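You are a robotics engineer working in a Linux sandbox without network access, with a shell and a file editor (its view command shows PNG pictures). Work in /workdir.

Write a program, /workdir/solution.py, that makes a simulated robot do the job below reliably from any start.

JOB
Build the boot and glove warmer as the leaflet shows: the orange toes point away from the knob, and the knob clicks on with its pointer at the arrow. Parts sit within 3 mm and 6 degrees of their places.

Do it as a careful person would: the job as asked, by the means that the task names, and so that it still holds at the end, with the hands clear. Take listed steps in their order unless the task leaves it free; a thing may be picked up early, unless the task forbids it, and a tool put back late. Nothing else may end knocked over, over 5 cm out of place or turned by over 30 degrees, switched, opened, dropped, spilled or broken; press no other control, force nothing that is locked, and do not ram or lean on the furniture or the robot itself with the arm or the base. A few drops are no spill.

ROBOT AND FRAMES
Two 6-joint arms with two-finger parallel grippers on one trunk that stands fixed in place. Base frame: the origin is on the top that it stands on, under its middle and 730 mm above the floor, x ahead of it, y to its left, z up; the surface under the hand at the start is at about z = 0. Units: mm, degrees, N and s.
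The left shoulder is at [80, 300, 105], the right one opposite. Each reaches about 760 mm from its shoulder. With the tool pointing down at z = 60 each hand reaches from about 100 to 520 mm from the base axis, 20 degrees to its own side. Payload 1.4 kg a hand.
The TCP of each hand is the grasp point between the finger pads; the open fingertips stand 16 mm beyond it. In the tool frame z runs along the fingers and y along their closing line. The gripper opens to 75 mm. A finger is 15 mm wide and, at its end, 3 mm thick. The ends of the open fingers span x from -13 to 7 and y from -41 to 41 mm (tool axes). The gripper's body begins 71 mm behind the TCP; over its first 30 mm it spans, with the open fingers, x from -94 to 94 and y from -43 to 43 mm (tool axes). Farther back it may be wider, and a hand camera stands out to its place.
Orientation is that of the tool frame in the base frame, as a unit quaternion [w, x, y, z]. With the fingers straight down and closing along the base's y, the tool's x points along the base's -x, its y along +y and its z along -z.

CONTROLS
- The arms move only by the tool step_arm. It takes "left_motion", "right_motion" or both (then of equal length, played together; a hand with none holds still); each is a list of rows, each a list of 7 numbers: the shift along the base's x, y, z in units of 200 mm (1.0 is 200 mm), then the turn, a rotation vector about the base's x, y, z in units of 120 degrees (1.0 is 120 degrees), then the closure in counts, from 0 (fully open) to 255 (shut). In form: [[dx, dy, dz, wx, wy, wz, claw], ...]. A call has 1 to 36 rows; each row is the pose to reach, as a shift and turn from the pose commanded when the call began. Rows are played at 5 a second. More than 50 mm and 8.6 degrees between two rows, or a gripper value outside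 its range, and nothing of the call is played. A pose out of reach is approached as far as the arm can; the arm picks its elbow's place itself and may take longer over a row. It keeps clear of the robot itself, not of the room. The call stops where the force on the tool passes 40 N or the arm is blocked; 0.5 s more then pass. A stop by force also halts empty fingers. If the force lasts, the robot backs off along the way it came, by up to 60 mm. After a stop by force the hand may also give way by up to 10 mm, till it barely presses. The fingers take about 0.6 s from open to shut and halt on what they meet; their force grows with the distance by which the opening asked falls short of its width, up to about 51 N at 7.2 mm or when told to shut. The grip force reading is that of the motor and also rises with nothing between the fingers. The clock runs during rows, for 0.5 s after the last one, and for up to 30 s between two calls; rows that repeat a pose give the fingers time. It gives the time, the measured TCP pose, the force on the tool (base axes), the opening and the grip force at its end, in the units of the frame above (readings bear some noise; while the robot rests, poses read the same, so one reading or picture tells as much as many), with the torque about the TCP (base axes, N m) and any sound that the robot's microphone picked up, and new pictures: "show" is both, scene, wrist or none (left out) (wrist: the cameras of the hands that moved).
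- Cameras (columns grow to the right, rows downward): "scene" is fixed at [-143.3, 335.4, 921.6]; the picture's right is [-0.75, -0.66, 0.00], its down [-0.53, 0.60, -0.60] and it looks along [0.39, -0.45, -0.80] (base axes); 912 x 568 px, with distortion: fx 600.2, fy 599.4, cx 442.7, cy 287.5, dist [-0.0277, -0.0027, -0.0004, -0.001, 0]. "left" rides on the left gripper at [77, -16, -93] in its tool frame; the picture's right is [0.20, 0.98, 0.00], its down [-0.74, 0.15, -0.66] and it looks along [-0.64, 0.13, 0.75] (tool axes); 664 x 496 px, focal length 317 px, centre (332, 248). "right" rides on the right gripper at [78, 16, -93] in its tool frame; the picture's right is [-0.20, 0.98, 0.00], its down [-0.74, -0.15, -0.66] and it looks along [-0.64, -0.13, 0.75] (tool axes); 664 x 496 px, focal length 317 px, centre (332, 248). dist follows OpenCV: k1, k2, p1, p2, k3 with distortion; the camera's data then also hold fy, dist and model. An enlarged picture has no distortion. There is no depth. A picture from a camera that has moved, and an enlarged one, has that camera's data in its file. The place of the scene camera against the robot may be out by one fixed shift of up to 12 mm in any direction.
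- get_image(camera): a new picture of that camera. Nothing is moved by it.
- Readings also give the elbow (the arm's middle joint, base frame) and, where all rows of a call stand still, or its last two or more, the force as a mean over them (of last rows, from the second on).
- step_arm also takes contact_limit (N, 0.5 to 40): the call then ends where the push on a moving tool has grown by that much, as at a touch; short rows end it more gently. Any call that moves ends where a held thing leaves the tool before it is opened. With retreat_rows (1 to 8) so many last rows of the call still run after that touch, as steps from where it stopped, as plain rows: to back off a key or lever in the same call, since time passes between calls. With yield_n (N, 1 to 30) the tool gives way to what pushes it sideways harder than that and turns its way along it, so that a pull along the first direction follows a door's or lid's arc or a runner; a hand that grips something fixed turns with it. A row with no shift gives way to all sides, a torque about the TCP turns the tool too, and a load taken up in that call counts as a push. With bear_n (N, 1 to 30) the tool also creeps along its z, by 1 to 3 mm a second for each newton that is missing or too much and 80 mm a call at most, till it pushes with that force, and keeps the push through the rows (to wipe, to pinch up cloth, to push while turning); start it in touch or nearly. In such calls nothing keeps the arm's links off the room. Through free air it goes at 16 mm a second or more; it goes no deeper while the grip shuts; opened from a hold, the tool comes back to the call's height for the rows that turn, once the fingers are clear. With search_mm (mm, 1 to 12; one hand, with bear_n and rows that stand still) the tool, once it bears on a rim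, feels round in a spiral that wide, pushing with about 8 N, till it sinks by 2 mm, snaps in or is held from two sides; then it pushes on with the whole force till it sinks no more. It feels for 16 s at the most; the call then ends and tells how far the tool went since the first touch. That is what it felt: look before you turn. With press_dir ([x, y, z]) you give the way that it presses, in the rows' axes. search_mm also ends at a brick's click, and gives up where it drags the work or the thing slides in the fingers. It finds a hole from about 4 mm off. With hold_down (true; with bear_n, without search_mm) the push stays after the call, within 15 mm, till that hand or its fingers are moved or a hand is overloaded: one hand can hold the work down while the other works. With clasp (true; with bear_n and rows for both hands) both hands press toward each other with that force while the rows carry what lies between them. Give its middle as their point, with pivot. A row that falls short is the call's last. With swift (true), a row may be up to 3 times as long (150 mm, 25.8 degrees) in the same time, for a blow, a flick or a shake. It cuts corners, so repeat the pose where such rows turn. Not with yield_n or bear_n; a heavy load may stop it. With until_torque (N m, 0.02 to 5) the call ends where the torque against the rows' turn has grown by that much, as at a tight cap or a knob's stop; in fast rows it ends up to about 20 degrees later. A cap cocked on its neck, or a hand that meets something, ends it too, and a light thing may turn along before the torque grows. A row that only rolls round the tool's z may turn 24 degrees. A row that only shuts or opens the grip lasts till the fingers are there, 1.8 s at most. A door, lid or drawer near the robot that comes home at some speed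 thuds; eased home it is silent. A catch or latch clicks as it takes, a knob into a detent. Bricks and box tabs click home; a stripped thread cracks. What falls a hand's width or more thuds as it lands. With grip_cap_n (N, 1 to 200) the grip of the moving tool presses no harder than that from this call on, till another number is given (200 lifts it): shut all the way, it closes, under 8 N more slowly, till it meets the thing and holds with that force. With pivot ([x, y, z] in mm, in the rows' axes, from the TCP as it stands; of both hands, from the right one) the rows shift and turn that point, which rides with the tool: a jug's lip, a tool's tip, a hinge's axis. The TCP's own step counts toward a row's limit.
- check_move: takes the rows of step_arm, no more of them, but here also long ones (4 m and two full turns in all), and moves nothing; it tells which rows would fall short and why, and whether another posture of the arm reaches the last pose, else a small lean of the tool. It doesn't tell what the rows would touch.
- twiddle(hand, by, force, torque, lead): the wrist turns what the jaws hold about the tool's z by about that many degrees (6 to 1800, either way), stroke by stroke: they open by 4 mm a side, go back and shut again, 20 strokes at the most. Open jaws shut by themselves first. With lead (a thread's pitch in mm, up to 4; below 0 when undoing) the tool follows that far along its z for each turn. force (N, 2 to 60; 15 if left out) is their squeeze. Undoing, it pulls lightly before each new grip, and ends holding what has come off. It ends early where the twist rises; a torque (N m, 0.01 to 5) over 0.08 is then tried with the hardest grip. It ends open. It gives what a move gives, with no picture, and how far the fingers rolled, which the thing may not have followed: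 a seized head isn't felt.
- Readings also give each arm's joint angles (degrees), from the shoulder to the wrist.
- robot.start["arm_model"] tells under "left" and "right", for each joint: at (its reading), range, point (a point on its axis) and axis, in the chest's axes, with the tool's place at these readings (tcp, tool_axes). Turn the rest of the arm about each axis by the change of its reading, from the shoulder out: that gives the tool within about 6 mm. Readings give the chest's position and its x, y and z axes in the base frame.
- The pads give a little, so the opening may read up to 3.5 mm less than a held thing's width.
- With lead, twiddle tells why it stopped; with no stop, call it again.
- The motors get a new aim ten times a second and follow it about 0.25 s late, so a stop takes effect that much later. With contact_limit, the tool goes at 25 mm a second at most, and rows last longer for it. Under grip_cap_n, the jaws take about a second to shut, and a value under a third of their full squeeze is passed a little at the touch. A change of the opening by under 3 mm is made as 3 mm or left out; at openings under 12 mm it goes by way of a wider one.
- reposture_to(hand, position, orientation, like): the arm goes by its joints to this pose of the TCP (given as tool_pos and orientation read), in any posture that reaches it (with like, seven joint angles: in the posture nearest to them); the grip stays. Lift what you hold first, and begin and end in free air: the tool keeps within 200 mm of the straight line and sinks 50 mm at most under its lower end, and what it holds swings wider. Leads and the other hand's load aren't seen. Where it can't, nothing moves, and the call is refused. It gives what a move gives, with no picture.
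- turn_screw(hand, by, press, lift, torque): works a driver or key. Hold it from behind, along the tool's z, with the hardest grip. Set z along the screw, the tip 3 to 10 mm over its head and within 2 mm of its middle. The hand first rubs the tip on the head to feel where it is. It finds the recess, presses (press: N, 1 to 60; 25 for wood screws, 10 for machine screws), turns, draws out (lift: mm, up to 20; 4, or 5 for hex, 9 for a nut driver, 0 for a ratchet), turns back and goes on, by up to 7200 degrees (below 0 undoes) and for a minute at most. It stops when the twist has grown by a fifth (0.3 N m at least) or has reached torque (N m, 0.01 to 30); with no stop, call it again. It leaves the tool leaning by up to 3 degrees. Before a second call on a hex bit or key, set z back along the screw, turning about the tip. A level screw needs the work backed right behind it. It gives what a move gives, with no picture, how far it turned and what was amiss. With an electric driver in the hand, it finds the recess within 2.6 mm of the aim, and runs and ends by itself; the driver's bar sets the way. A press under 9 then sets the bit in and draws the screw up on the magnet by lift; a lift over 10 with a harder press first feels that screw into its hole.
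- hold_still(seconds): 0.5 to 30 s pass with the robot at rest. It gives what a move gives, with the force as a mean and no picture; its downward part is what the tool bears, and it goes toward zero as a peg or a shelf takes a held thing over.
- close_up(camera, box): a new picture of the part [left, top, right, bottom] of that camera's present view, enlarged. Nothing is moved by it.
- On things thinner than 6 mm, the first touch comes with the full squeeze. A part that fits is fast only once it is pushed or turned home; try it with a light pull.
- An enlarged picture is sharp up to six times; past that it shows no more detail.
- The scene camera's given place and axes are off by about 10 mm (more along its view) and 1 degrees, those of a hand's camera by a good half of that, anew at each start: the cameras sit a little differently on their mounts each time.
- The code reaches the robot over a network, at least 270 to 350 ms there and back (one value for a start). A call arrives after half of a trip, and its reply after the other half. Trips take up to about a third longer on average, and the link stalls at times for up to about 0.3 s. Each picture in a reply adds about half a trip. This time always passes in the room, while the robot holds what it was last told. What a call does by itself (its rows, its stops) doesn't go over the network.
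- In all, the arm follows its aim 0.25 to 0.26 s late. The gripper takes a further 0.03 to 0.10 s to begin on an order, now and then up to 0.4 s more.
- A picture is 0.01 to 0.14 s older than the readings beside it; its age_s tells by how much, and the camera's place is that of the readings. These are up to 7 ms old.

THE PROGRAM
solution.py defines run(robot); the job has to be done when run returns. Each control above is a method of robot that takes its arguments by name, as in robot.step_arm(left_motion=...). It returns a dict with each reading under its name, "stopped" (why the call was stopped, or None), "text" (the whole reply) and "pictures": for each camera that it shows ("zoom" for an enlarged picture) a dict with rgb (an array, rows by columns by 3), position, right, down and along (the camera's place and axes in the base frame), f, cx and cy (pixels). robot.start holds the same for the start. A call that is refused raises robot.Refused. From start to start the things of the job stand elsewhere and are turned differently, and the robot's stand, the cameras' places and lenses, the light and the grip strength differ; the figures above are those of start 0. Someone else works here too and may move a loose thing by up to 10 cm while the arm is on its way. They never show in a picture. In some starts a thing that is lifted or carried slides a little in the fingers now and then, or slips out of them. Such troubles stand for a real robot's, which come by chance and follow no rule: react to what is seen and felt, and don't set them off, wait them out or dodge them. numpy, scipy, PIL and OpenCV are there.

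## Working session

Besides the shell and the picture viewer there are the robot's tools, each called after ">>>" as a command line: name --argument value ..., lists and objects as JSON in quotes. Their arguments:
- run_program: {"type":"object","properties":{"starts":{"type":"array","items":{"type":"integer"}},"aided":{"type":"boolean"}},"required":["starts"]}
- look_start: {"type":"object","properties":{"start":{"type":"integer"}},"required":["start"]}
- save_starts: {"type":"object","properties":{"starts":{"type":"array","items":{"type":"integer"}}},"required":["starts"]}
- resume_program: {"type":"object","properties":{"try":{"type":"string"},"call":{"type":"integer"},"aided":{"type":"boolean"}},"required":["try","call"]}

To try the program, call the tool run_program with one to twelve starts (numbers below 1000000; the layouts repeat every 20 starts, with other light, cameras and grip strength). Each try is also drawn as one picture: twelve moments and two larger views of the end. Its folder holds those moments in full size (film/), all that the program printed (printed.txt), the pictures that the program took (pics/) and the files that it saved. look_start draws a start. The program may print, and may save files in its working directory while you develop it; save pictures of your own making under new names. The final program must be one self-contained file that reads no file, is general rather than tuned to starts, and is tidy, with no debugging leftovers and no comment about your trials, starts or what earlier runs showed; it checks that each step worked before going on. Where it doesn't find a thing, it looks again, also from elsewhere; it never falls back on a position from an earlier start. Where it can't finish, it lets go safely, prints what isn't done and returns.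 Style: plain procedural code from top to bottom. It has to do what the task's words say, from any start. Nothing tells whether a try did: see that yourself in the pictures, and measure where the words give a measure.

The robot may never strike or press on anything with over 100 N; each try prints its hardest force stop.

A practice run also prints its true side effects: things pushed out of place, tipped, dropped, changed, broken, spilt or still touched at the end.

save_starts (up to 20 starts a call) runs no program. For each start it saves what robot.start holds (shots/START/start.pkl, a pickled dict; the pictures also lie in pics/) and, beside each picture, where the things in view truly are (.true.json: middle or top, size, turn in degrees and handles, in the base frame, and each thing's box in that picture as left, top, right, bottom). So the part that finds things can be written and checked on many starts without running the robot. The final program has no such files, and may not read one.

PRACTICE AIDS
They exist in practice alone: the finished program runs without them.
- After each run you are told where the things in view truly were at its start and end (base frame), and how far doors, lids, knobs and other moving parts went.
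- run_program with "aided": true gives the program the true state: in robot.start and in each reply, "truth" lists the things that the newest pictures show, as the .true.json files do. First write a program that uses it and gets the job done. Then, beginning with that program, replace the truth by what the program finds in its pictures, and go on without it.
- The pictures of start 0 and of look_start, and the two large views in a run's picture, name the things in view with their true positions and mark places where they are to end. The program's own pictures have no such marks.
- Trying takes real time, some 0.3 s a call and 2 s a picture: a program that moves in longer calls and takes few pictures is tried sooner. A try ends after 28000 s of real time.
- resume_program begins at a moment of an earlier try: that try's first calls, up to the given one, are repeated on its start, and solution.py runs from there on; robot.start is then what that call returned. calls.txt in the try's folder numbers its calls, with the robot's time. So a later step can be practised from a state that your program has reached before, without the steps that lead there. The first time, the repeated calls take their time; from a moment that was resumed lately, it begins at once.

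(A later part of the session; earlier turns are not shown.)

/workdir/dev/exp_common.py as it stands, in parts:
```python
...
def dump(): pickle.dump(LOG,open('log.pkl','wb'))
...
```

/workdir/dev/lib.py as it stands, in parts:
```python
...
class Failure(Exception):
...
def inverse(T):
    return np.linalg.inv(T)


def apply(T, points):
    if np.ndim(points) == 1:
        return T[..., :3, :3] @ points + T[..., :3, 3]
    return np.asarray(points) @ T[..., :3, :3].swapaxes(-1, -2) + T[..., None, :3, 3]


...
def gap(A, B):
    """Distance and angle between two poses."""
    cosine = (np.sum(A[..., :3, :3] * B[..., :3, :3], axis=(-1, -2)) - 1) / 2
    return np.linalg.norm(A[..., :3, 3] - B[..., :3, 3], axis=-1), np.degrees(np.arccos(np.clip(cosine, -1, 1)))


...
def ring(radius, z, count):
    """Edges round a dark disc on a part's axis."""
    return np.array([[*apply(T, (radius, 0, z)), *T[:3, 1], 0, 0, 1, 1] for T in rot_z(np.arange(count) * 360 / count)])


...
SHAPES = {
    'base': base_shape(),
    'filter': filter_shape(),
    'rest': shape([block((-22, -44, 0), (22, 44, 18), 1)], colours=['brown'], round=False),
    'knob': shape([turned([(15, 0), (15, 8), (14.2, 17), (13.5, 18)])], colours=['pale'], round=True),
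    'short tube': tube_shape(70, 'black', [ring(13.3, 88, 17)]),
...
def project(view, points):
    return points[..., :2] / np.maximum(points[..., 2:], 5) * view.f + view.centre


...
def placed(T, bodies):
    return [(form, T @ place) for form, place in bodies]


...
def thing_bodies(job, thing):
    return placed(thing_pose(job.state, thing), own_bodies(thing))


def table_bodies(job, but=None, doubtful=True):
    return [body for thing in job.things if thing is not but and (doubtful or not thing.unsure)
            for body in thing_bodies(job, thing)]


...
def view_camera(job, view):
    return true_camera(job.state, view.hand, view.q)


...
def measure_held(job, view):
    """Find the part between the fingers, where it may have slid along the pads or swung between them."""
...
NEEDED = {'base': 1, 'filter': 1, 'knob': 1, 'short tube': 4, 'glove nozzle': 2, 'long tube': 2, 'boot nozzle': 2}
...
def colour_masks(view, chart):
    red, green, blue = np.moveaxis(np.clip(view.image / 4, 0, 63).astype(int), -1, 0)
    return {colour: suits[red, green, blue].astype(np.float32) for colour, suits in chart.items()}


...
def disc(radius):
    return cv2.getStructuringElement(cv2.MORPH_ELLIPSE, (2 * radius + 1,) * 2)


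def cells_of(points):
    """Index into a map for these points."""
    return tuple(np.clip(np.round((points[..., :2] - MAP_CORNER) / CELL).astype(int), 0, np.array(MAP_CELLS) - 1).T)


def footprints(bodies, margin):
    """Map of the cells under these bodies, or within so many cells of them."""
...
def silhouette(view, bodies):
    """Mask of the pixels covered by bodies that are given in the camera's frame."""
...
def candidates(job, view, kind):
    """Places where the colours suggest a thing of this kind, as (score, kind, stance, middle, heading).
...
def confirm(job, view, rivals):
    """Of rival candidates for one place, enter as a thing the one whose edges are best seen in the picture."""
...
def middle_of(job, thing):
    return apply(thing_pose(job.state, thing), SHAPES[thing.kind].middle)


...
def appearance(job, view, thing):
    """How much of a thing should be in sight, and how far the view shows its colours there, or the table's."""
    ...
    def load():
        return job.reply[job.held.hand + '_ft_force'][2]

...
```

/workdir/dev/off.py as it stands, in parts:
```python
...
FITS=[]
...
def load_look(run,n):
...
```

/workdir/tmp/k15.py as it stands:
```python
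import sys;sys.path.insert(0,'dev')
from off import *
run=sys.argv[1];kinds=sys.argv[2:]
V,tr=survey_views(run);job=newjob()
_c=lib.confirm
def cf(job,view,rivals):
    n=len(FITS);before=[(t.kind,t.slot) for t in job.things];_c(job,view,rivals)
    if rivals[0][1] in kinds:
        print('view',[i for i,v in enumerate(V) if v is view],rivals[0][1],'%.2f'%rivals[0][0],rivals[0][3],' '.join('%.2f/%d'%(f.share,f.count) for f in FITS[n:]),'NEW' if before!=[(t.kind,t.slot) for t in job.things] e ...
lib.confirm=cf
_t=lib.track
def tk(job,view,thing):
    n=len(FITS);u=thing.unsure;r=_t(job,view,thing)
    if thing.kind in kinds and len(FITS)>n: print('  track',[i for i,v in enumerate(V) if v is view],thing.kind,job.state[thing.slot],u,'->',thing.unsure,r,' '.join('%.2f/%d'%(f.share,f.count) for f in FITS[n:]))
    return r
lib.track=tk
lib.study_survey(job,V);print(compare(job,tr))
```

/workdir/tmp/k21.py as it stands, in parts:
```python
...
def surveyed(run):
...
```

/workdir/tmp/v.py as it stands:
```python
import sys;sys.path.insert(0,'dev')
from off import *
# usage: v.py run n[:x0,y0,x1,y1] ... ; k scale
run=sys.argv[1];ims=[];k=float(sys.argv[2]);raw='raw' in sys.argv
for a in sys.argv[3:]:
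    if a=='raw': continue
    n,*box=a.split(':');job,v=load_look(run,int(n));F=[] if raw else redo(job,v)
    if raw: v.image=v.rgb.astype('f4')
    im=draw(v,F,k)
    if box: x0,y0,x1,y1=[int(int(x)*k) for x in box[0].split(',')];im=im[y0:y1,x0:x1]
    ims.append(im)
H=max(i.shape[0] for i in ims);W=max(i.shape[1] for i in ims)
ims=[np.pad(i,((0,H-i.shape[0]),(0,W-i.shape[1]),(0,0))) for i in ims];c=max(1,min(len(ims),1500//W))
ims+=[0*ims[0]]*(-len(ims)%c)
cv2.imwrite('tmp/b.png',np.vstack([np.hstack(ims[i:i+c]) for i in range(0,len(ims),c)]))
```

View /workdir/tmp/b.png

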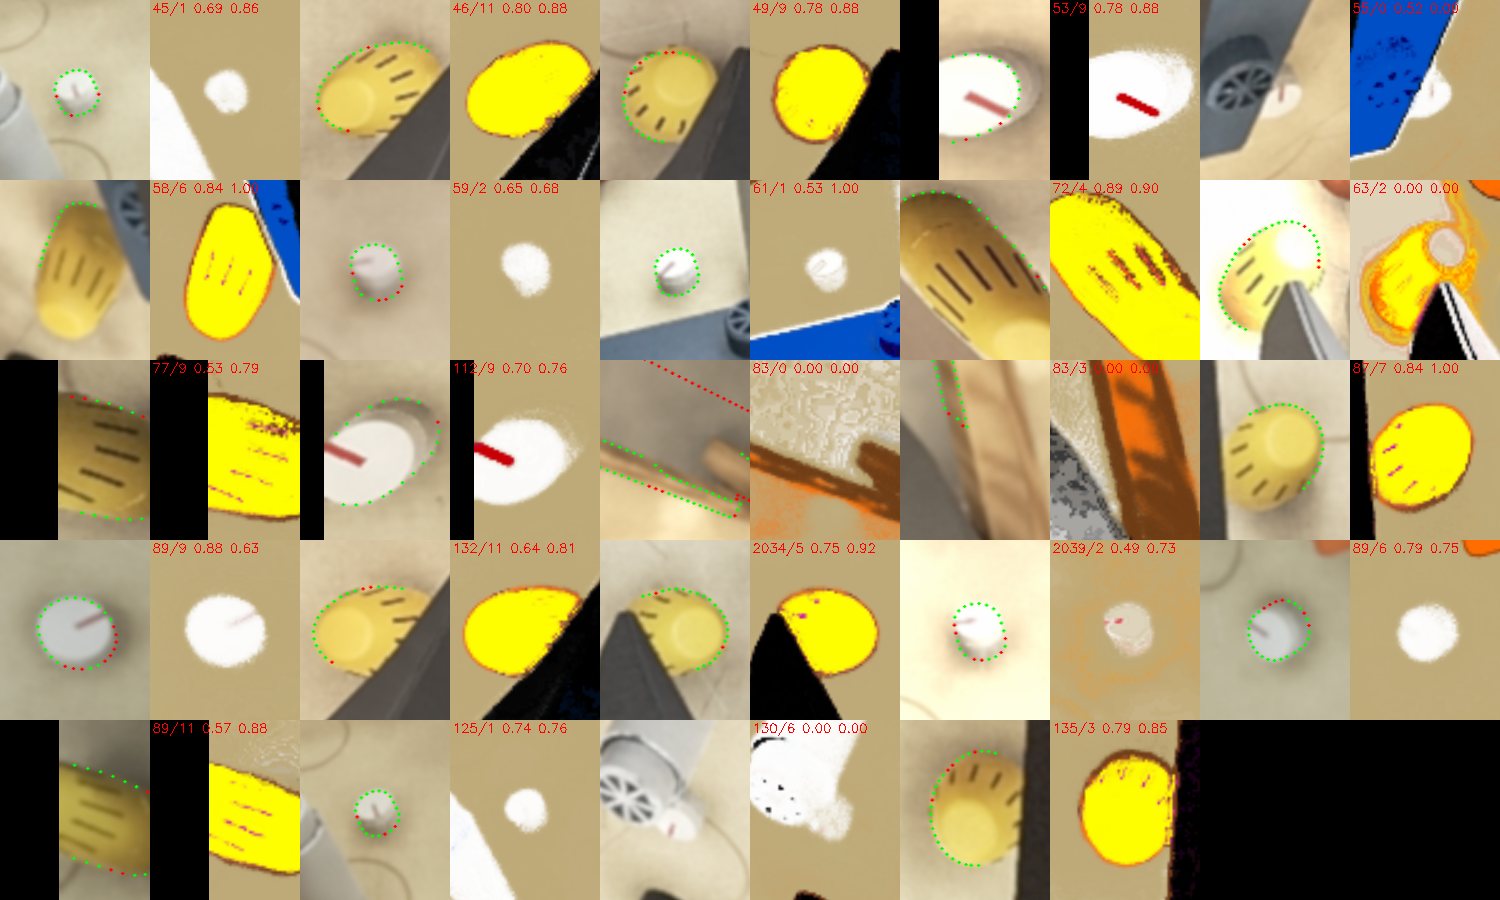

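```bash
cd /workdir && export OMP_NUM_THREADS=1; cat > tmp/k23.py <<'E'
import sys;sys.path.insert(0,'dev')
from off import *
import glob,os,copy
new=SHAPES['long tube'].marks.copy();old=ring(13.3,118,16);R=[]
for r in sorted(glob.glob('runs/027*')+glob.glob('runs/021*')):
    for f in sorted(glob.glob(r+'/look*.pkl'))[12:]:
        D=pickle.load(open(f,'rb'));h=D['job']['held']
        if h is None or h.kind!='long tube' or h.hand!=D['hand']: continue
        out=[]
        for m in (old,new):
            job,v=load_look(os.path.basename(r),int(f[-7:-4]));SHAPES['long tube'].marks=m;FITS.clear();lib.measure_held(job,v);out.append((job.held.pose,max(x.share for x in FITS)))
        R.append((out[0][1],out[1][1],*gap(out[0][0],out[1][0])))
R=np.array(R);print(len(R));print(np.percentile(R,[0,5,50,95,100],axis=0).round(2).tolist())
E
python3 tmp/k23.py; cat tmp/k11.py | head -40; nohup python3 tmp/k4.py 019 020 021 027 > tmp/k4_new.txt 2>&1 &
```

```text
115
[[0.82, 0.82, 0.0, 0.0], [0.86, 0.86, 0.0, 0.0], [0.95, 0.95, 0.0, 0.0], [0.99, 0.99, 0.0, 0.0], [1.0, 1.0, 0.0, 0.0]]
# false finds and misses of detect() on saved looks
import sys;sys.path.insert(0,'dev')
from off import *
import glob,os,random,collections
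from multiprocessing import Pool
cv2.setNumThreads(1)
N0=dict(NEEDED)
def crop(v,job,t,text):
    c=apply(inverse(view_camera(job,v)),middle_of(job,t));u=project(v,c);k=min(3,80/(70*v.f/max(c[2],30)))*1.4
    im=v.image[...,::-1].clip(0,255).astype('u1').copy()
    for f,T in placed(inverse(view_camera(job,v)),thing_bodies(job,t)):
        for p in f.pieces: cv2.polylines(im,[cv2.convexHull(project(v,apply(T,p.points)).astype('i4'))],True,(0,255,0))
    im=cv2.warpAffine(im,np.array([[k,0,120-k*u[0]],[0,k,120-k*u[1]]]),(240,240));cv2.putText(im,text,(2,12),0,.42,(0,0,255));return im
def one(a):
    run,n=a;out=[];job,v=load_look(run,n)
    if job.base is None: return out
    for t in job.things: t.stance=next((s for s in STANCES.get(t.kind,[]) if np.allclose(s,t.stance)),t.stance)
    redo(job,v);seen=[t for t in v.seen if t.kind!='base'];v.masks=colour_masks(v,job.charts[v.hand])
    info=[(t,appearance(job,v,t)[0],np.linalg.norm(middle_of(job,t)-view_camera(job,v)[:3,3])) for t in seen]
    gone=[t for t,s,d in info if s>.8 and d<450];keep=[t for t in job.things if not any(t is g for g in gone)];job.things=list(keep)
    for k in NEEDED: NEEDED[k]=N0[k]+(k!='base')
    t0=time.time();lib.detect(job,v,[]);NEEDED.update(N0)
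    new=[t for t in job.things if not any(t is o for o in keep)]
    for t in new:
        m=[g for g in gone if g.kind==t.kind and apart(job,g,t)<12 and np.allclose(g.stance,t.stance) and (headless(t.kind,t.stance) or abs(wrap(job.state[g.slot][2]-job.state[t.slot][2],180 if t.kind=='filter' else 360))<8)]
        if m: gone=[g for g in gone if g is not m[0]];out.append(('hit',t.kind,None))
        else: out.append(('false'+'?'*int(t.unsure),t.kind,crop(v,job,t,'%s:%d F%s %s'%(run[-2:],n,'?'*int(t.unsure),t.kind))))
    for g in gone: out.append(('miss',g.kind,crop(v,job,g,'%s:%d M %s'%(run[-2:],n,g.kind))))
    return out
if __name__=='__main__':
    A=[(f.split('/')[1],int(f[-7:-4])) for f in sorted(glob.glob('runs/01[13]*/look*.pkl')) if int(f[-7:-4])>15 and 'start54' not in f and 'start57' not in f]
    random.seed(int(sys.argv[2]));A=random.sample(A,int(sys.argv[1]))
    with Pool(2) as p: O=sum(p.map(one,A,2),[])
    C=collections.Counter((o[1],o[0]) for o in O)
    for k in NEEDED: print(k,{w:C[k,w] for w in ('hit','miss','false','false?')})
    ims=[o[2] for o in sorted(O,key=lambda o:o[0]) if o[2] is not None][:36];ims+=[0*ims[0]]*(-len(ims)%6)
    cv2.imwrite('tmp/b.png',np.vstack([np.hstack(ims[i:i+6]) for i in range(0,len(ims),6)]))
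```

```bash
cd /workdir && sed -n 1,418p src/f_task.py; sed -n 466,530p src/f_task.py
```

```text
# ---------------------------------------------------------------- choosing how to hold a part
# A hold is the tool's pose in the part's frame. For each kind of part, in the leaflet's order: its holds with
# their widths and penalties, the turns that leave it the same, how deep it goes onto its seats, those seats
# in the base's frame, and the pushes that are tried to get it home.

def grips(frame, width, sides, tilts, back=0.0, rise=0.0, penalty=0.0):
    """Holds across the frame's y, from these sides and at these tilts, with the TCP so far short of its origin."""
    leaning = shift(0, 0, rise * np.cos(np.radians(tilts))) @ rot_y(-np.array(tilts))
    holds = frame @ rot_z(np.array(sides))[:, None] @ leaning @ TOOL_DOWN @ shift(0, 0, -back)
    return [(hold, width, penalty) for hold in holds.reshape(-1, 4, 4)]


def part_facts(holds, turns, depth, seats, pushes=(10, 16)):
    holds, widths, penalties = map(np.array, zip(*holds))
    return SimpleNamespace(holds=holds, widths=widths, penalties=penalties, turns=rot_z(np.array(turns)),
                           depth=depth, seats=seats, pushes=pushes)


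def seats_at(places, height):
    return [shift(x, y, height) for x, y in places]


AROUND, TILTS = np.arange(0, 360, 15), np.r_[-180:-48:12, -48:72:6, 72:180:12]
PARTS = {
    'filter': part_facts(grips(shift(0, 0, 61), 12, [90], np.r_[-36:70:6])
                         + grips(shift(0, 0, 55), 30, [0], [-108, -90, -72, -60, -54, -48, 48, 54, 60, 72, 90, 108], 13),
                         [0, 180], 40, [shift(SLOT_X, 0, 20)], (16, 22, 28, 30)),
    'knob': part_facts(grips(shift(0, 0, 9), 30, AROUND, TILTS, 8, 3)
                       + grips(shift(0, 0, 13), 30, AROUND + 7.5, np.r_[-12:48:6], 11, penalty=6),
                       [0], 11.5, [shift(SHAFT_X, 0, DECK) @ rot_z(180)], (16, 22, 28, 30)),
    'short tube': part_facts(grips(shift(0, 0, 50), 42, [0], TILTS), AROUND, 18, seats_at(FRONT_SEATS + REAR_SEATS, DECK)),
    'glove nozzle': part_facts(grips(shift(0, 0, 20), 42, [0], TILTS) + grips(shift(0, 0, 20), 42, [0], TILTS, 12, penalty=14),
                               AROUND, 18, seats_at(FRONT_SEATS, DECK + 70)),
    'long tube': part_facts(grips(shift(0, 0, 72), 42, [0], TILTS), AROUND, 18, seats_at(REAR_SEATS, DECK + 70)),
    'boot nozzle': part_facts(grips(shift(0, 0, 36), 42, [0, 180], TILTS)
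                              + grips(shift(25, 0, 42), 42, [0, 180], TILTS, penalty=8)
                              + grips(shift(42, 0, 47), 42, [0, 180], TILTS, penalty=16)
                              + grips(shift(-12, 0, 46), 42, [0, 180], TILTS, penalty=12)
                              + [hold for x in (-12, 15, 42) for hold in
                                 grips(shift(x, 0, 47), 42, [0, 180], TILTS[1::2], 11, penalty=24)]
                              + grips(shift(0, 0, 12), 42, [0, 180], [-138, -132, -126, 126, 132, 138], penalty=8)
                              + grips(shift(0, 0, 28) @ rot_x(90), 56, [0, 180], np.r_[-180:180:6], 9),
                              [0], 18, seats_at(REAR_SEATS, DECK + 170)),
}
HOVER = 18
CRAMPED = [(3, 0), (0, 0)] + [(margin, side * skew) for margin, skew in ((0, 8), (0, 16), (0, 27), (-12, 27)) for side in (1, -1)]


def opening_for(width, margin=3, skew=0):
    return min(width + 10 + 4 * max(margin, 0) + 0.35 * abs(skew), 75)


def approach(tool, height, skew=0):
    """The tool's pose so high over a grip. With a skew it leans sideways by so many degrees and comes from that side."""
    return shift(0, 0, height) @ tool @ shift(0, np.add(height, 18) * np.tan(np.radians(skew)), 0) @ rot_x(skew)


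def fits_between(kind, holds, opening, skew):
    """For each hold, whether the open fingers pass by the part when they come in with this skew."""
    pads = [(x, y, z) for z in range(15, -40, -6) for x in range(7, z - 23, -6) for y in (opening / 2, -opening / 2)]
    alone = SimpleNamespace(bodies=[(SHAPES[kind], np.eye(4))], fields=[])
    room = room_around(alone, apply(approach(holds, 0, skew), pads).reshape(-1, 3), False)
    return room.reshape(len(holds), len(pads)).min(1) > 0.5


def station_costs(job, hand, kind, places, holds, widths, scene, margin=3, skew=0, sink=0):
    """For each place of a part and each hold, the cost of working there and the best pose of the tool.

    With a margin below zero, a finger may have to wedge the part away from its neighbour by so many mm.
    To push, the arm must be free to sink by so many mm.
    """
    part = PARTS[kind]
    tools = np.array(places)[:, None, None] @ part.turns[:, None] @ holds
    costs = np.full(tools.shape[:3], np.inf)
    for width in set(widths):
        opening = opening_for(width, margin, skew)
        chosen = (abs(tools[..., 2, 1]) < 0.14) & (tools[..., 2, 2] < -0.3) & (widths == width)
        if skew and (used := chosen.any((0, 1))).any():
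            chosen[..., used] &= fits_between(kind, holds[used], opening, skew)
        wedged = tools[chosen] @ shift(0, np.sign(skew) * max(-margin, 0), 0)
        stops = approach(wedged, [[0], [part.depth + HOVER]], skew)
        balls = hand_balls(hand, opening)
        costs[chosen] = stop_costs(job, hand, stops, balls, scene, max(margin, 0))
        if sink or margin < 0:
            empty = SimpleNamespace(bodies=[], fields=[], other_q=scene.other_q)
            deepest = stop_costs(job, hand, approach(tools[chosen], [[-sink]], skew), balls, empty, 0)
            costs[chosen] += np.minimum(deepest / 2, 12 if sink else np.inf)
    costs += 0.02 * lean(tools @ TOOL_DOWN) + (25 if sink else 5) * np.maximum(tools[..., 2, 0], 0)
    return costs.min(1), np.take_along_axis(tools, costs.argmin(1)[:, None, :, None, None], 1)[:, 0]


def seat_costs(job, hand, kind, holds, widths, margin=3):
    seats, scene = thing_pose(job.state, job.base) @ np.array(job.seats[kind]), surroundings(job, hand, parked=True)
    return station_costs(job, hand, kind, seats, holds, widths, scene, margin, sink=0.5 * PARTS[kind].pushes[-1])


def later_scene(job, hand, kind, but=None):
    """The surroundings as they will be once all parts up to this kind are fitted."""
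    scene, kinds = surroundings(job, hand, but, parked=True), list(PARTS)
    scene.bodies += [(SHAPES[fitted], thing_pose(job.state, job.base) @ seat)
                     for fitted in kinds[:kinds.index(kind) + 1] for seat in job.seats[fitted]]
    return scene


def hemmed_in(job, thing):
    """Whether no hand will get at this part when its turn comes, as the warmer grows beside it."""
    part, place = PARTS[thing.kind], thing_pose(job.state, thing)
    return all(station_costs(job, hand, thing.kind, [place], part.holds, part.widths,
                             later_scene(job, hand, thing.kind, thing))[0].min() == np.inf for hand in SIDE)


def free_places(job, kind, stances):
    """A choice of poses in which a part could be stood on the table or, from a fallen stance, be laid there.

    With each pose comes the spot where the part then rests: its x, y, heading and stance.
    """
    form, scene, places, spots = SHAPES[kind], surroundings(job, 'left', parked=True), [], []
    scene.bodies.append((STAND, np.eye(4)))
    laid = [stance for stance in stances if stance[2, 2] < 0.9]
    if laid:
        laid += resting(kind, rot_y([20, 93, 108])) if kind == 'knob' else STANCES[kind][1:2]
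    for stance in [np.eye(4)] + laid:
        x, y, turn, roll = job.random.uniform((90, -480, 0, 0), (440, 480, 360, 360 * form.round), (900, 4)).T
        radius = np.linalg.norm(apply(stance, form.points)[:, :2], axis=1).max()
        free = np.flatnonzero(room_around(scene, np.c_[x, y, np.full(len(x), 10)], False) > radius + 22)
        settled = min(STANCES[kind], key=lambda other: abs(other - stance).sum())
        for k in free[:60 if form.round and stance[2, 2] == 1 else 400]:
            places.append(shift(x[k], y[k], 0) @ rot_z(turn[k]) @ stance @ rot_z(roll[k]))
            spots.append((x[k], y[k], turn[k], settled))
    return np.array(places), spots


def costs_to_go(job, kind, places):
    """What it costs to bring the part home, if need be by way of these places: from each hold, and from each place."""
    part, there, from_hold = PARTS[kind], {}, {}
    for hand in SIDE:
        there[hand] = station_costs(job, hand, kind, places, part.holds, part.widths, later_scene(job, hand, kind))[0]
        from_hold[hand] = seat_costs(job, hand, kind, part.holds, part.widths)[0].min(0)
    for _ in range(4):
        from_place = np.min([(there[hand] + from_hold[hand] + part.penalties).min(1) for hand in SIDE], axis=0) + 10
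        from_hold = {hand: np.minimum(from_hold[hand], (there[hand] + from_place[:, None]).min(0)) for hand in SIDE}
    return from_hold, from_place


def best_pick(job, things, ahead, margin=3, skew=0):
    """The cheapest way to take one of these things, given the costs that lie ahead of each hold."""
    kind, options = things[0].kind, []
    part = PARTS[kind]
    for hand in SIDE:
        for thing in things:
            place, scene = thing_pose(job.state, thing), surroundings(job, hand, thing, parked=True)
            costs, tools = station_costs(job, hand, kind, [place], part.holds, part.widths, scene, margin, skew)
            setbacks = (sum(thing.failures.values()) + thing.failures[hand]) * job.random.uniform(3, 5, len(part.holds))
            costs = costs[0] + part.penalties + ahead[hand] + setbacks + job.glare[hand] + 0.4 * abs(skew) + 3 - margin
            best = costs.argmin()
            options.append(SimpleNamespace(cost=costs[best], thing=thing, hand=hand, hold=inverse(place) @ tools[0, best],
                                           width=part.widths[best], margin=margin, skew=skew))
    return min(options, key=lambda option: option.cost)


def choose_pick(job, things):
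    """Among things of one kind, the pick that leads to a seat most easily: directly, by way of the table, or cramped."""
    kind = things[0].kind
    direct = {hand: seat_costs(job, hand, kind, PARTS[kind].holds, PARTS[kind].widths)[0].min(0) for hand in SIDE}
    plan = best_pick(job, things, direct)
    if plan.cost < 28:
        return plan
    ahead = costs_to_go(job, kind, free_places(job, kind, [thing.stance for thing in things])[0])[0]
    plan = best_pick(job, things, ahead)
    if plan.cost > 45:
        plan = min((best_pick(job, things, ahead, margin, skew) for margin, skew in CRAMPED), key=lambda option: option.cost)
    if plan.cost < np.inf:
        return plan
    job.refused = {hand: np.zeros((0, 6)) for hand in SIDE}
    for thing in things:
        forget(job, thing)
    raise Trouble(f'no hand can take a {kind}')


def choose_seat(job):
    """The number of the seat that the held part gets to best, and its pose there; or None if it has to be held anew."""
    held = job.held
    costs, tools = seat_costs(job, held.hand, held.kind, inverse(held.pose)[None], np.array([held.width]), 0.5)
    return (costs.argmin(), tools[costs.argmin(), 0] @ held.pose) if costs.min() < 50 and held.tries > 0 else None


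def choose_place(job):
    """The pose on the table from which the held part is best taken again, and the spot where it will rest."""
    held, scene = job.held, surroundings(job, job.held.hand, parked=True)
    places, spots = free_places(job, held.kind, [held.stance])
    costs, tools = station_costs(job, held.hand, held.kind, places, inverse(held.pose)[None], np.array([held.width]), scene, 0.5)
    costs = costs[:, 0] + np.minimum(costs_to_go(job, held.kind, places)[1], 400)
    if costs.min() == np.inf:
        raise Trouble(f'there is no place to put the {held.kind}')
    return tools[costs.argmin(), 0] @ held.pose, spots[costs.argmin()]


# ---------------------------------------------------------------- handling a part

def standoff(job, hand, kind, place, tool, skew=0):
    """A height over a grip at which the fingers clear the part, or as near to that as the arm can."""
    least, clear = PARTS[kind].depth + HOVER, apply(place, SHAPES[kind].points)[:, 2].max() - tool[2, 3] + 36
    heights = np.linspace(least, max(least, clear + 0.4 * abs(skew)), 8)
    within = joint_room(joints_for(job.state, hand, approach(tool, heights, skew))) > 2
    return heights[within].max(initial=least)


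def draw_back(job, hand, kind, place, width):
    """Open the fingers and lift them clear of the part at this place."""
    job.held, job.opening[hand], job.gripping[hand] = None, opening_for(width), False
    stay(job, hand, 3)
    tool = hand_pose(job, hand)
    slide(job, hand, shift(0, 0, standoff(job, hand, kind, place, tool)) @ tool, 15)


def grasp(job, plan):
    """Grip a thing. Returns whether it was still in its place and the fingers closed on it as they should."""
    thing, kind, hand, hold, width = plan.thing, plan.thing.kind, plan.hand, plan.hold, plan.width
    planned = thing_pose(job.state, thing)
    height = standoff(job, hand, kind, planned, planned @ hold, plan.skew)
    thing.failures[hand] += 1
    job.opening[hand], job.gripping[hand] = opening_for(width, plan.margin, plan.skew), False
    travel(job, hand, joints_for(job.state, hand, approach(planned @ hold, height, plan.skew)))
    for height in (height - 18, 0):
        seen = look(job, hand).seen
        if thing not in seen or max(gap(planned, thing_pose(job.state, thing))) > 12:
            thing.unsure |= thing not in seen
            return False
        reach(job, hand, approach(thing_pose(job.state, thing) @ hold, height, plan.skew), 1.5 + 0.06 * abs(plan.skew), 15)
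    look(job, hand)
    place = thing_pose(job.state, thing)
    slip = to_twist(inverse(hand_pose(job, hand)) @ place @ hold @ rot_x(plan.skew)) * (1, 0, 1, 0, 1, 0)
    job.gripping[hand] = True
    if not -4.5 < stay(job, hand, 5)[hand + '_grip_width'] - width < 2 + 0.35 * abs(plan.skew):
        draw_back(job, hand, kind, place, width)
        return False
    job.held = SimpleNamespace(kind=kind, hand=hand, width=width, pose=from_twist(slip) @ inverse(hold),
                               unslipped=inverse(hold), seen=False, stance=thing.stance, tries=0 if plan.skew else 2)
    job.opening[hand] = width
    if thing.extras:
        thing.kind, thing.stance, thing.extras, thing.unsure = 'rest', np.eye(4), [], False
    elif thing in job.things:
        job.things.remove(thing)
    return True


def lift(job, height, step=5):
    """Aim the held part so many mm higher."""
    slide(job, job.held.hand, shift(0, 0, height) @ hand_pose(job, job.held.hand), step)


def pick(job, plan):
    if grasp(job, plan):
        upright = hand_pose(job, plan.hand) @ inverse(approach(np.eye(4), 0, plan.skew))
        slide(job, plan.hand, approach(upright, PARTS[job.held.kind].depth + HOVER, plan.skew), 12)
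        look(job, plan.hand)


def bring(job, goal, within, step=10):
    """Move the held part in a straight line to this pose."""
    reach(job, job.held.hand, goal @ inverse(job.held.pose), within, step, job.held.pose[:3, 3])


def carry(job, goal):
    travel(job, job.held.hand, joints_for(job.state, job.held.hand, goal @ inverse(job.held.pose)))
    look(job, job.held.hand)


def press(job, force, rows, **options):
    """Push the held part straight down."""
    stay(job, job.held.hand, rows, bear_n=force, press_dir=[0, 0, -1], **options)


def ease_off(job):
    """Take the push off the held part, so that the hand doesn't lurch when the fingers open."""
    def load():
        return job.reply[job.held.hand + '_ft_force'][2]

    if load() > 7:
        press(job, 1, 8)
    for _ in range(5):
        before = held_pose(job)[2, 3]
        if load() > 2.5:
            lift(job, 3.5)
        if load() <= 2.5 or held_pose(job)[2, 3] - before > 1.2:
            return


def leave(job, kind, *spot):
    """Note that a part has been left at this spot."""
    thing = add_thing(job, kind, *spot, (3, 3, 3))
    thing.unsure = False
    job.things.append(thing)
    return thing


def set_down(job, goal, spot):
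    """Put the held part on the table."""
    held = job.held
    carry(job, shift(0, 0, PARTS[held.kind].depth + HOVER) @ goal)
    bring(job, shift(0, 0, 8) @ goal, 1.5)
    look(job, held.hand)
    bring(job, shift(0, 0, 2) @ goal, 1.5, 4)
    press(job, 2, 4)
    ease_off(job)
    leave(job, held.kind, *spot)
    draw_back(job, held.hand, held.kind, goal, held.width)
    look(job, held.hand)


def twisted(kind, error):
    return abs(heading(error)) if len(PARTS[kind].turns) <= 2 else 0


def push_home(job, seat):
    """Line the held part up over its seat, given in the base's frame, and push it on. Returns whether it is home."""
    held, part = job.held, PARTS[job.held.kind]

    def above(height):
        return thing_pose(job.state, job.base) @ shift(0, 0, height) @ seat

    def error():
        return inverse(above(0)) @ held_pose(job)

    def height():
        return error()[2, 3]

    def entered():
        return -5 < height() < part.depth - 5.5 and np.linalg.norm(error()[:2, 3]) < 15

    def home():
        return 'snap' in job.heard if held.kind == 'knob' else height() < (0 if held.kind == 'filter' else 2)

    planned = above(0)
    if not entered():
        carry(job, above(part.depth + HOVER))
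    for _ in range(4):
        if not entered():
            if job.base.unsure or gap(planned, above(0))[0] > 12 or not held.seen:
                return False
            bring(job, above(part.depth + 7), 1.2)
            look(job, held.hand)
            bring(job, above(part.depth + 3), 0.8, 3)
            job.heard = ''
            lift(job, part.depth - 9.5 - height(), 4)
        if entered():
            lift(job, max(-2.5 - height(), -16))
        else:
            press(job, 8, 6)
        if not entered():
            press(job, 12, 5, search_mm=3)
        for force in part.pushes:
            if entered() and not home():
                press(job, force, 8)
        ease_off(job)
        measure_held(job, take_view(job, held.hand))
        if lean(error()) > 3.5 and entered():
            slide(job, held.hand, above(height()) @ inverse(held.pose))
            lift(job, -2 - height())
        if entered() and height() < 3.5 and (held.kind != 'knob' or home()):
            if twisted(held.kind, error()) > 2:
                slide(job, held.hand, held_pose(job) @ rot_z(-heading(error())) @ inverse(held.pose))
            return True
        lift(job, part.depth + 10 - height(), 6)
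        look(job, held.hand)
    return False


def sits_well(kind, error):
    return error is not None and error[2, 3] < 3 and lean(error) < 5 and twisted(kind, error) < 4.5


def seat_error(job, hand, kind, seat):
    """How a part sits against its seat, or None if it isn't there. Only a fault is looked at again from elsewhere."""
    error = measure_seated(job, look(job, hand), kind, seat)
    for _ in range(2):
        if sits_well(kind, error):
            break
        view = look_at(job, apply(thing_pose(job.state, job.base) @ seat, SHAPES[kind].middle))
        again = measure_seated(job, view, kind, seat) if view else None
        error = error if again is None else again
    return error


def fit_on_seat(job, number, goal):
    """Put the held part on the seat with this number, where it has this pose, let go and correct it if need be."""
    kind, hand, width = job.held.kind, job.held.hand, job.held.width
    seat = inverse(thing_pose(job.state, job.base)) @ goal
    for _ in range(3):
        if not push_home(job, seat):
            job.held.tries -= 1
            return
        hold, filled = inverse(job.held.unslipped), job.seats[kind].pop(number)
        job.done.append(kind)
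        job.base.extras.append((SHAPES[kind], seat))
        draw_back(job, hand, kind, goal, width)
        error = seat_error(job, hand, kind, seat)
        if sits_well(kind, error):
            return
        del job.done[-1], job.base.extras[-1]
        job.seats[kind].insert(number, filled)
        if error is None:
            job.hints.append(goal[:3, 3])
            break
        place = thing_pose(job.state, job.base) @ seat @ error
        thing = leave(job, kind, *place[:2, 3], heading(place), shift(0, 0, place[2, 3]))
        if not grasp(job, SimpleNamespace(thing=thing, hand=hand, hold=hold, width=width, margin=3, skew=0)):
            break
        look(job, hand)
    raise Trouble(f'the {kind} is not on its seat')


# ---------------------------------------------------------------- the job

SURVEY = np.array([[-14.0, -43, 111, 82, 107, -88], [14, -25, 119, 40, 25, 106], [19, -21, 116, 66, 33, 101],
                   [-64, -8, 97, 55, 51, 99], [-89, -40, 113, 82, 67, 105], [-130, -29, 101, 81, 57, 112]])




def install(job, kind):
    """Fill all the seats for one kind of part."""
    troubles = 0
    for _ in range(30 + 6 * len(job.seats[kind])):
        if not job.seats[kind]:
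            return
        try:
            advance(job, kind)
        except Trouble as trouble:
            print(f'{kind}: {trouble}')
            troubles += 1
        if troubles > 20:
            break
    raise Failure(f'a {kind} could not be fitted')


def new_job(robot):
    job = SimpleNamespace(robot=robot, state=np.tile(ARM_MEAN, 2), spread=np.diag(np.tile(ARM_SPREAD, 2) ** 2),
                          things=[], base=None, held=None, done=[], charts={}, glare={}, bare=np.zeros(MAP_CELLS, bool),
                          play={hand: np.zeros(6) for hand in SIDE}, opening=dict.fromkeys(SIDE, 75.0),
                          gripping=dict.fromkeys(SIDE, False), seats={kind: list(part.seats) for kind, part in PARTS.items()},
                          refused={hand: np.zeros((0, 6)) for hand in SIDE}, hints=[], searched=np.zeros(MAP_CELLS), heard='',
                          clearings=0, random=np.random.default_rng(0))
    note_reply(job, robot.start)
    return job


def let_go(job):
    """Put down the held part: on a free place if the arm gets there, else on whatever is under it."""
    try:
        set_down(job, *choose_place(job))
    except Trouble:
        if job.held:
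            for _ in range(4):
                press(job, 2, 25)
            draw_back(job, job.held.hand, job.held.kind, held_pose(job), job.held.width)


def clear_hands(job):
    """Leave both hands empty and away from the warmer."""
    for _ in range(3):
        try:
            if job.held:
                let_go(job)
            for hand in SIDE:
                travel(job, hand, PARKED)
            return
        except Trouble as trouble:
            print(f'Clearing the hands: {trouble}')


def run(robot):
    job = new_job(robot)
    try:
        survey(job)
        for kind in PARTS:
            install(job, kind)
    except (Failure, Trouble, np.linalg.LinAlgError) as reason:
        print(f'Stopped: {reason}')
    clear_hands(job)
    unfitted = [f'{len(seats)} x {kind}' for kind, seats in job.seats.items() if seats]
    print('Not fitted: ' + ', '.join(unfitted) if unfitted else 'The warmer is built.')
```

```bash
cd /workdir && export OMP_NUM_THREADS=1; for i in $(seq 56); do pgrep -f k4.py >/dev/null || break; sleep 10; done; cat tmp/k4_new.txt | cut -c1-150
```

```text
Still running in the background as job /tmp/bash_jobs.1000/d91b43326bc4 (pid 8266).
```

```bash
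cd /workdir; ps aux --sort=-%cpu | head -6 | cut -c1-150; free -m; cat tmp/k4_new.txt | cut -c1-150
```

```text
USER       PID %CPU %MEM    VSZ   RSS TTY      STAT START   TIME COMMAND
root        51  2.1  0.0      0     0 ?        S    07:02   5:23 [kswapd0]
root         1  0.5  0.3  66020 13960 ?        S<Ll 07:02   1:21 /process_api --firecracker-init --addr 0.0.0.0:2024 --max-ws-buffer-size 32768 --bloc
               total        used        free      shared  buff/cache   available
Mem:            3984        3646         116          13         451         338
Swap:              0           0           0
```

```bash
cd /workdir && export OMP_NUM_THREADS=1; kill -- -$(cat /tmp/bash_jobs.1000/d91b43326bc4/pid); pkill -f "tmp/k4[.]py"; sed -i 's/with Pool(2) as p/with Pool(2,maxtasksperchild=1) as p/' tmp/k4.py tmp/k21.py; sed -i 's/with Pool(2) as p/with Pool(2,maxtasksperchild=5) as p/' tmp/k11.py; time timeout 560 python3 tmp/k4.py 019 020 021 027 | cut -c1-150
```

```text
019_start62 err 6.0 chi 5.0  unsure 1
019_start63 err 2.0 chi 6.0 MISS[long tube [ 367. -127.]] MISS[boot nozzle [ 26.8 -92.9]] unsure 0
019_start69 err 11.8 chi 155.0  unsure 2
019_start74 err 13.6 chi 18.0  unsure 0
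019_start77 err 4.2 chi 6.0  unsure 1
019_start92 err 1.7 chi 3.0 MISS[long tube [ 433. -281.]] unsure 0
020_start112 err 2.9 chi 10.0 MISS[long tube [ 433. -281.]] unsure 0
020_start76 err 7.3 chi 6.0  unsure 0
020_start78 err 8.7 chi 11.0  unsure 0
020_start83 err 2.7 chi 8.0 FALSE[filter [217.07506907 430.07401671 450.26109272]] FALSE[filter [533.31644087 -80.27622895 275.12884856]] unsure 2
020_start87 err 7.1 chi 7.0  unsure 1
020_start88 err 10.8 chi 7.0 MISS[knob [  86. -462.]] FALSE[knob [ 344.56331207 -708.73299066   74.59670951]] unsure 1
020_start89 err 0.0 chi 0.0  unsure 3
020_start92 err 4.3 chi 14.0 MISS[long tube [ 433. -281.]] unsure 1
021_start132 err 2.2 chi 7.0 MISS[long tube [ 433. -281.]] unsure 1
021_start2027 err 4.9 chi 40.0  unsure 1
021_start2029 err 7.8 chi 13.0  unsure 2
021_start2034 err 14.6 chi 19.0  unsure 0
021_start2039 err 10.3 chi 20.0  unsure 1
021_start2041 err 11.2 chi 11.0  unsure 1
021_start2048 err 11.1 chi 15.0  unsure 3
021_start89 err 0.0 chi 0.0  unsure 2
027_start120 err 3.0 chi 26.0  unsure 1
027_start123 err 2.9 chi 9.0  unsure 1
027_start125 err 7.7 chi 6.0  unsure 1
027_start126 err 7.4 chi 10.0  unsure 1
027_start130 err 5.6 chi 7.0  unsure 0
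027_start131 err 3.9 chi 10.0  unsure 1
027_start133 err 6.7 chi 12.0  unsure 0
027_start135 err 0.0 chi 0.0  unsure 1
err [ 2.1  7.7 14.6] chi [  4.7  13.1 155.5]
real	7m19.857s
user	13m59.870s
sys	0m7.712s
```

```bash
cd /workdir && export OMP_NUM_THREADS=1; grep THING runs/020_start88/trace.txt | grep knob; python3 tmp/k15.py 020_start88 knob | cut -c1-230 | sed 's/np.float64//g; s/np.//g; s/array//g' | head -40
```

```text
THING knob [  93.2 -462.6    0. ] ?
view [0] knob 0.52 [261. 537.] 0.59/20 0.29/10  []
view [0] knob 0.50 [219. 306.] 0.00/0 0.00/0 0.00/0  []
view [0] knob 0.41 [183. 537.] 0.00/0 0.33/6  []
view [0] knob 0.41 [225. 477.] 0.41/14 0.40/14  []
view [0] knob 0.36 [540. 264.] 0.32/7 0.27/6 0.32/7  []
view [0] knob 0.33 [261. 483.] 0.53/18 0.46/16  []
view [0] knob 0.31 [351. 261.] 0.25/7 0.21/6 0.36/10 0.07/2  []
view [0] knob 0.30 [321. 483.] 0.38/12 0.38/12  []
view [0] knob 0.28 [273. 591.] 0.50/16 0.31/10  []
view [0] knob 0.28 [543. 462.] 0.61/14 0.65/15 0.61/14  []
view [1] knob 0.59 [273. -21.] 0.00/0 0.00/0  []
view [1] knob 0.48 [ 507. -111.] 0.00/0 0.32/7  []
view [1] knob 0.37 [ 501. -216.] 0.42/5 0.43/9 0.50/10  []
view [1] knob 0.36 [ 504. -159.] 0.00/0 0.32/7  []
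view [1] knob 0.35 [ -99. -198.] 0.00/0 0.00/0  []
view [2] knob 0.40 [ 552. -117.] 0.39/9 0.43/10 0.39/9  []
view [2] knob 0.33 [-75. 252.] 0.31/5 0.19/3  []
view [3] knob 0.46 [480. 558.] 0.32/9 0.25/7  []
view [3] knob 0.38 [606. 477.] 0.31/8 0.27/7 0.31/8  []
view [3] knob 0.30 [318. 492.] 0.67/10 0.47/7  []
view [3] knob 0.30 [405. 552.] 0.30/7 0.31/8  []
view [3] knob 0.30 [483. 864.] 0.00/0 0.00/0  []
view [4] knob 0.60 [276. 486.] 0.38/12 0.38/12  []
view [4] knob 0.50 [270. 276.] 0.37/11 0.20/6  []
view [4] knob 0.32 [-69. 444.] 0.00/0 0.31/4  []
view [4] knob 0.31 [345. 495.] 0.28/9 0.26/8  []
view [4] knob 0.29 [261. 549.] 0.22/7 0.25/8 0.22/7  []
view [4] knob 0.27 [309. 546.] 0.31/10 0.26/8  []
view [5] knob 0.56 [276. 303.] 0.00/0 0.46/6  []
view [5] knob 0.47 [276. 489.] 0.58/15 0.58/15 0.58/15  []
view [5] knob 0.46 [318. 561.] 0.40/10 0.36/9 0.40/10  []
view [5] knob 0.31 [-63. 384.] 0.00/0 0.00/0  []
view [5] knob 0.26 [165. 552.] 0.39/11 0.21/6  []
view [5] knob 0.26 [345. 489.] 0.43/6 0.44/7  []
view [5] knob 0.25 [246. 555.] 0.26/7 0.19/5  []
view [6] knob 0.54 [ 564. -516.] 0.61/14 0.57/13 0.61/14  []
view [6] knob 0.37 [ 462. -696.] 0.67/10 0.73/11  []
view [6] knob 0.30 [ 420. -507.] 0.55/16 0.52/15  []
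view [7] knob 0.36 [-75. 201.] 0.29/6 0.38/5 0.29/6  []
view [7] knob 0.30 [255. 384.] 0.55/11 0.30/6  []
```

```bash
cd /workdir && export OMP_NUM_THREADS=1; python3 tmp/k15.py 020_start88 knob | grep -E "NEW|track| -4[5-7][0-9]\." | sed 's/np.float64//g; s/np\.//g; s/array//g' | cut -c1-200 | head -20; python3 tmp/v.py 020_start88 0.75 10 11 12 raw
```

```text
view [10] knob 0.91 [  99. -465.] 0.91/29 0.88/30 NEW [(([  95.6, -461.6,    0. ]), True_, (1.0))]
view [10] knob 0.29 [ -75. -420.] 0.34/10 0.00/0 0.38/11  [(([  95.6, -461.6,    0. ]), True_, (1.0))]
view [10] knob 0.29 [ -75. -561.] 0.27/6 0.14/3  [(([  95.6, -461.6,    0. ]), True_, (1.0))]
view [11] knob 0.35 [ 408. -696.] 0.50/11 0.59/13  [(([  95.7, -461.5,    0. ]), True_, (1.0))]
view [11] knob 0.34 [ 345. -699.] 0.62/15 0.58/14  [(([  95.7, -461.5,    0. ]), True_, (1.0))]
view [11] knob 0.32 [ -78. -360.] 0.00/0 0.20/3  [(([  95.7, -461.5,    0. ]), True_, (1.0))]
view [11] knob 0.31 [ -78. -651.] 0.00/0 0.25/4 0.00/0  [(([  95.7, -461.5,    0. ]), True_, (1.0))]
view [0] knob 0.49 [255. 315.] 0.00/0 0.00/0 0.00/0  [(([  96.2, -461.8,    0. ]), True_, (1.0))]
view [0] knob 0.47 [297. 561.] 0.45/14 0.25/8  [(([  96.2, -461.8,    0. ]), True_, (1.0))]
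view [0] knob 0.41 [207. 555.] 0.00/0 0.35/6  [(([  96.2, -461.8,    0. ]), True_, (1.0))]
view [0] knob 0.40 [255. 495.] 0.45/15 0.52/17  [(([  96.2, -461.8,    0. ]), True_, (1.0))]
view [0] knob 0.32 [294. 504.] 0.69/22 0.61/20  [(([  96.2, -461.8,    0. ]), True_, (1.0))]
view [0] knob 0.31 [357. 507.] 0.37/11 0.24/7  [(([  96.2, -461.8,    0. ]), True_, (1.0))]
view [0] knob 0.30 [414. 264.] 0.44/11 0.12/3 0.44/11 0.12/3  [(([  96.2, -461.8,    0. ]), True_, (1.0))]
view [0] knob 0.29 [303. 624.] 0.57/17 0.40/6  [(([  96.2, -461.8,    0. ]), True_, (1.0))]
view [0] knob 0.28 [648. 495.] 0.63/12 0.53/10  [(([  96.2, -461.8,    0. ]), True_, (1.0))]
view [1] knob 0.48 [ 552. -120.] 0.00/0 0.00/0  [(([  96.4, -461.9,    0. ]), True_, (1.0))]
view [1] knob 0.37 [ -75. -210.] 0.00/0 0.23/3  [(([  96.4, -461.9,    0. ]), True_, (1.0))]
view [1] knob 0.36 [ 546. -177.] 0.00/0 0.00/0  [(([  96.4, -461.9,    0. ]), True_, (1.0))]
view [1] knob 0.36 [ 546. -234.] 0.00/0 0.00/0  [(([  96.4, -461.9,    0. ]), True_, (1.0))]
```

View /workdir/tmp/b.png

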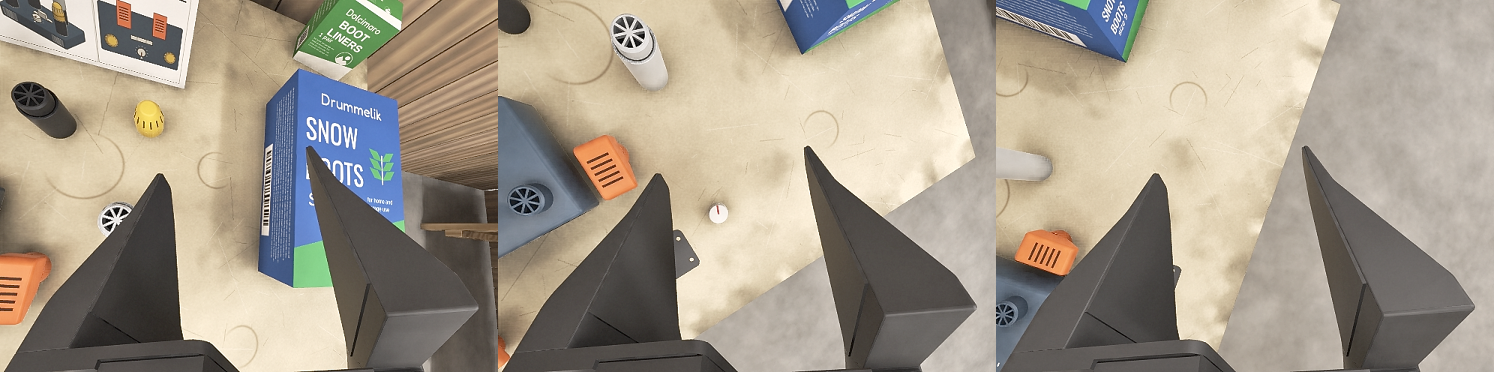

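```bash
cd /workdir && export OMP_NUM_THREADS=1; cat > tmp/k24.py <<'E'
# all knob trials that pass `plausible`, true or false, with features; every stance allowed
import sys;sys.path.insert(0,'tmp');A=sys.argv[1:];sys.argv=sys.argv[:1]
from k21 import *
def one(run):
    job,V=surveyed(run);out=[];things=list(job.things);S=job.state,job.spread
    K=[t for t in things if t.kind==A[0]]
    if len(K)!=NEEDED[A[0]]: return out
    job.base=next(t for t in things if t.kind=='base');M=[middle_of(job,k) for k in K]
    for n,v in enumerate(V):
        v.masks=colour_masks(v,job.charts[v.hand]);q=v.q
        job.things=[t for t in things if t not in K];job.state,job.spread=S
        C=sorted(lib.candidates(job,v,A[0]),key=lambda o:-o[0])
        while C:
            al=[o[0]>.75*C[0][0] and np.linalg.norm(o[3]-C[0][3])<25 for o in C];R=[o for o,a in zip(C,al) if a][:8];C=[o for o,a in zip(C,al) if not a]
            job.things=[t for t in things if t not in K];job.state,job.spread=S;v.q=q;FITS.clear()
            if footprints(table_bodies(job),2)[cells_of(R[0][3])]: continue
            lib.confirm(job,v,R);new=[t for t in job.things if t not in things]
            if not new: continue
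            t=new[0];m=middle_of(job,t);c=apply(inverse(view_camera(job,v)),m);u=project(v,c);k=60/(SHAPES[A[0]].high.max()*2*v.f/c[2])*(1 if A[0]=='knob' else 2.5)
            im=cv2.warpAffine(v.image[...,::-1].clip(0,255).astype('u1'),np.array([[k,0,62-k*u[0]],[0,k,62-k*u[1]]]),(125,125))
            sil=silhouette(v,placed(inverse(view_camera(job,v)),thing_bodies(job,t)));rim=(cv2.dilate(sil,disc(8))-cv2.dilate(sil,disc(3)))>0
            out.append(dict(run=run,n=n,true=min(np.linalg.norm((m-x)[:2]) for x in M)<15,up=t.stance[2,2].round(1),score=R[0][0],share=max(f.share for f in FITS),col=appearance(job,v,t)[1],sure=not t.unsure,rim=v.masks['table'][rim].mean(),im=im,xy=m[:2]))
        v.masks=None;v.slopes={}
    return out
if __name__=='__main__':
    runs=[f[8:-4] for f in sorted(glob.glob('/tmp/sv_*'))][int(A[1])::int(A[2])]
    with Pool(2,maxtasksperchild=1) as p: O=sum(p.map(one,runs,1),[])
    pickle.dump(O,open('/tmp/k24.pkl','wb'));T=[o for o in O if o['true']];F=[o for o in O if not o['true']]
    print(len(runs),'runs; true',len(T),'wrong stance',sum(o['up']<.9 for o in T),'false',len(F),'false sure',sum(o['sure'] for o in F))
    for k in ('score','share','col','rim'): print(k,'true',np.percentile([o[k] for o in T],[0,2,10,50]).round(2).tolist(),'false',np.percentile([o[k] for o in F] or [0],[50,90,100]).round(2).tolist())
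    ims=[]
    for o in sorted(F+[o for o in T if o['up']<.9],key=lambda o:-o['sure'])[:48]:
        cv2.putText(o['im'],'%s/%d %s%.0f'%(o['run'][9:],o['n'],'S' if o['sure'] else '?',o['up']),(1,11),0,.42,(0,0,255));cv2.putText(o['im'],'%d %d %d %d'%tuple(100*o[k] for k in ('score','share','col','rim')),(1,121),0,.42,(0,0,255));ims.append(o['im'])
    if ims: ims+=[0*ims[0]]*(-len(ims)%12);cv2.imwrite('tmp/b.png',np.vstack([np.hstack(ims[i:i+12]) for i in range(0,len(ims),12)]))
E
time timeout 570 python3 tmp/k24.py knob 0 2
```

```text
28 runs; true 71 wrong stance 4 false 72 false sure 0
score true [0.48, 0.51, 0.59, 0.85] false [0.38, 0.5, 0.62]
share true [0.65, 0.67, 0.77, 0.91] false [0.79, 0.92, 1.0]
col true [0.63, 0.67, 0.75, 0.88] false [0.66, 0.9, 0.96]
rim true [0.71, 0.83, 0.97, 0.98] false [0.3, 0.41, 0.55]
real	2m45.983s
user	5m14.833s
sys	0m2.718s
```

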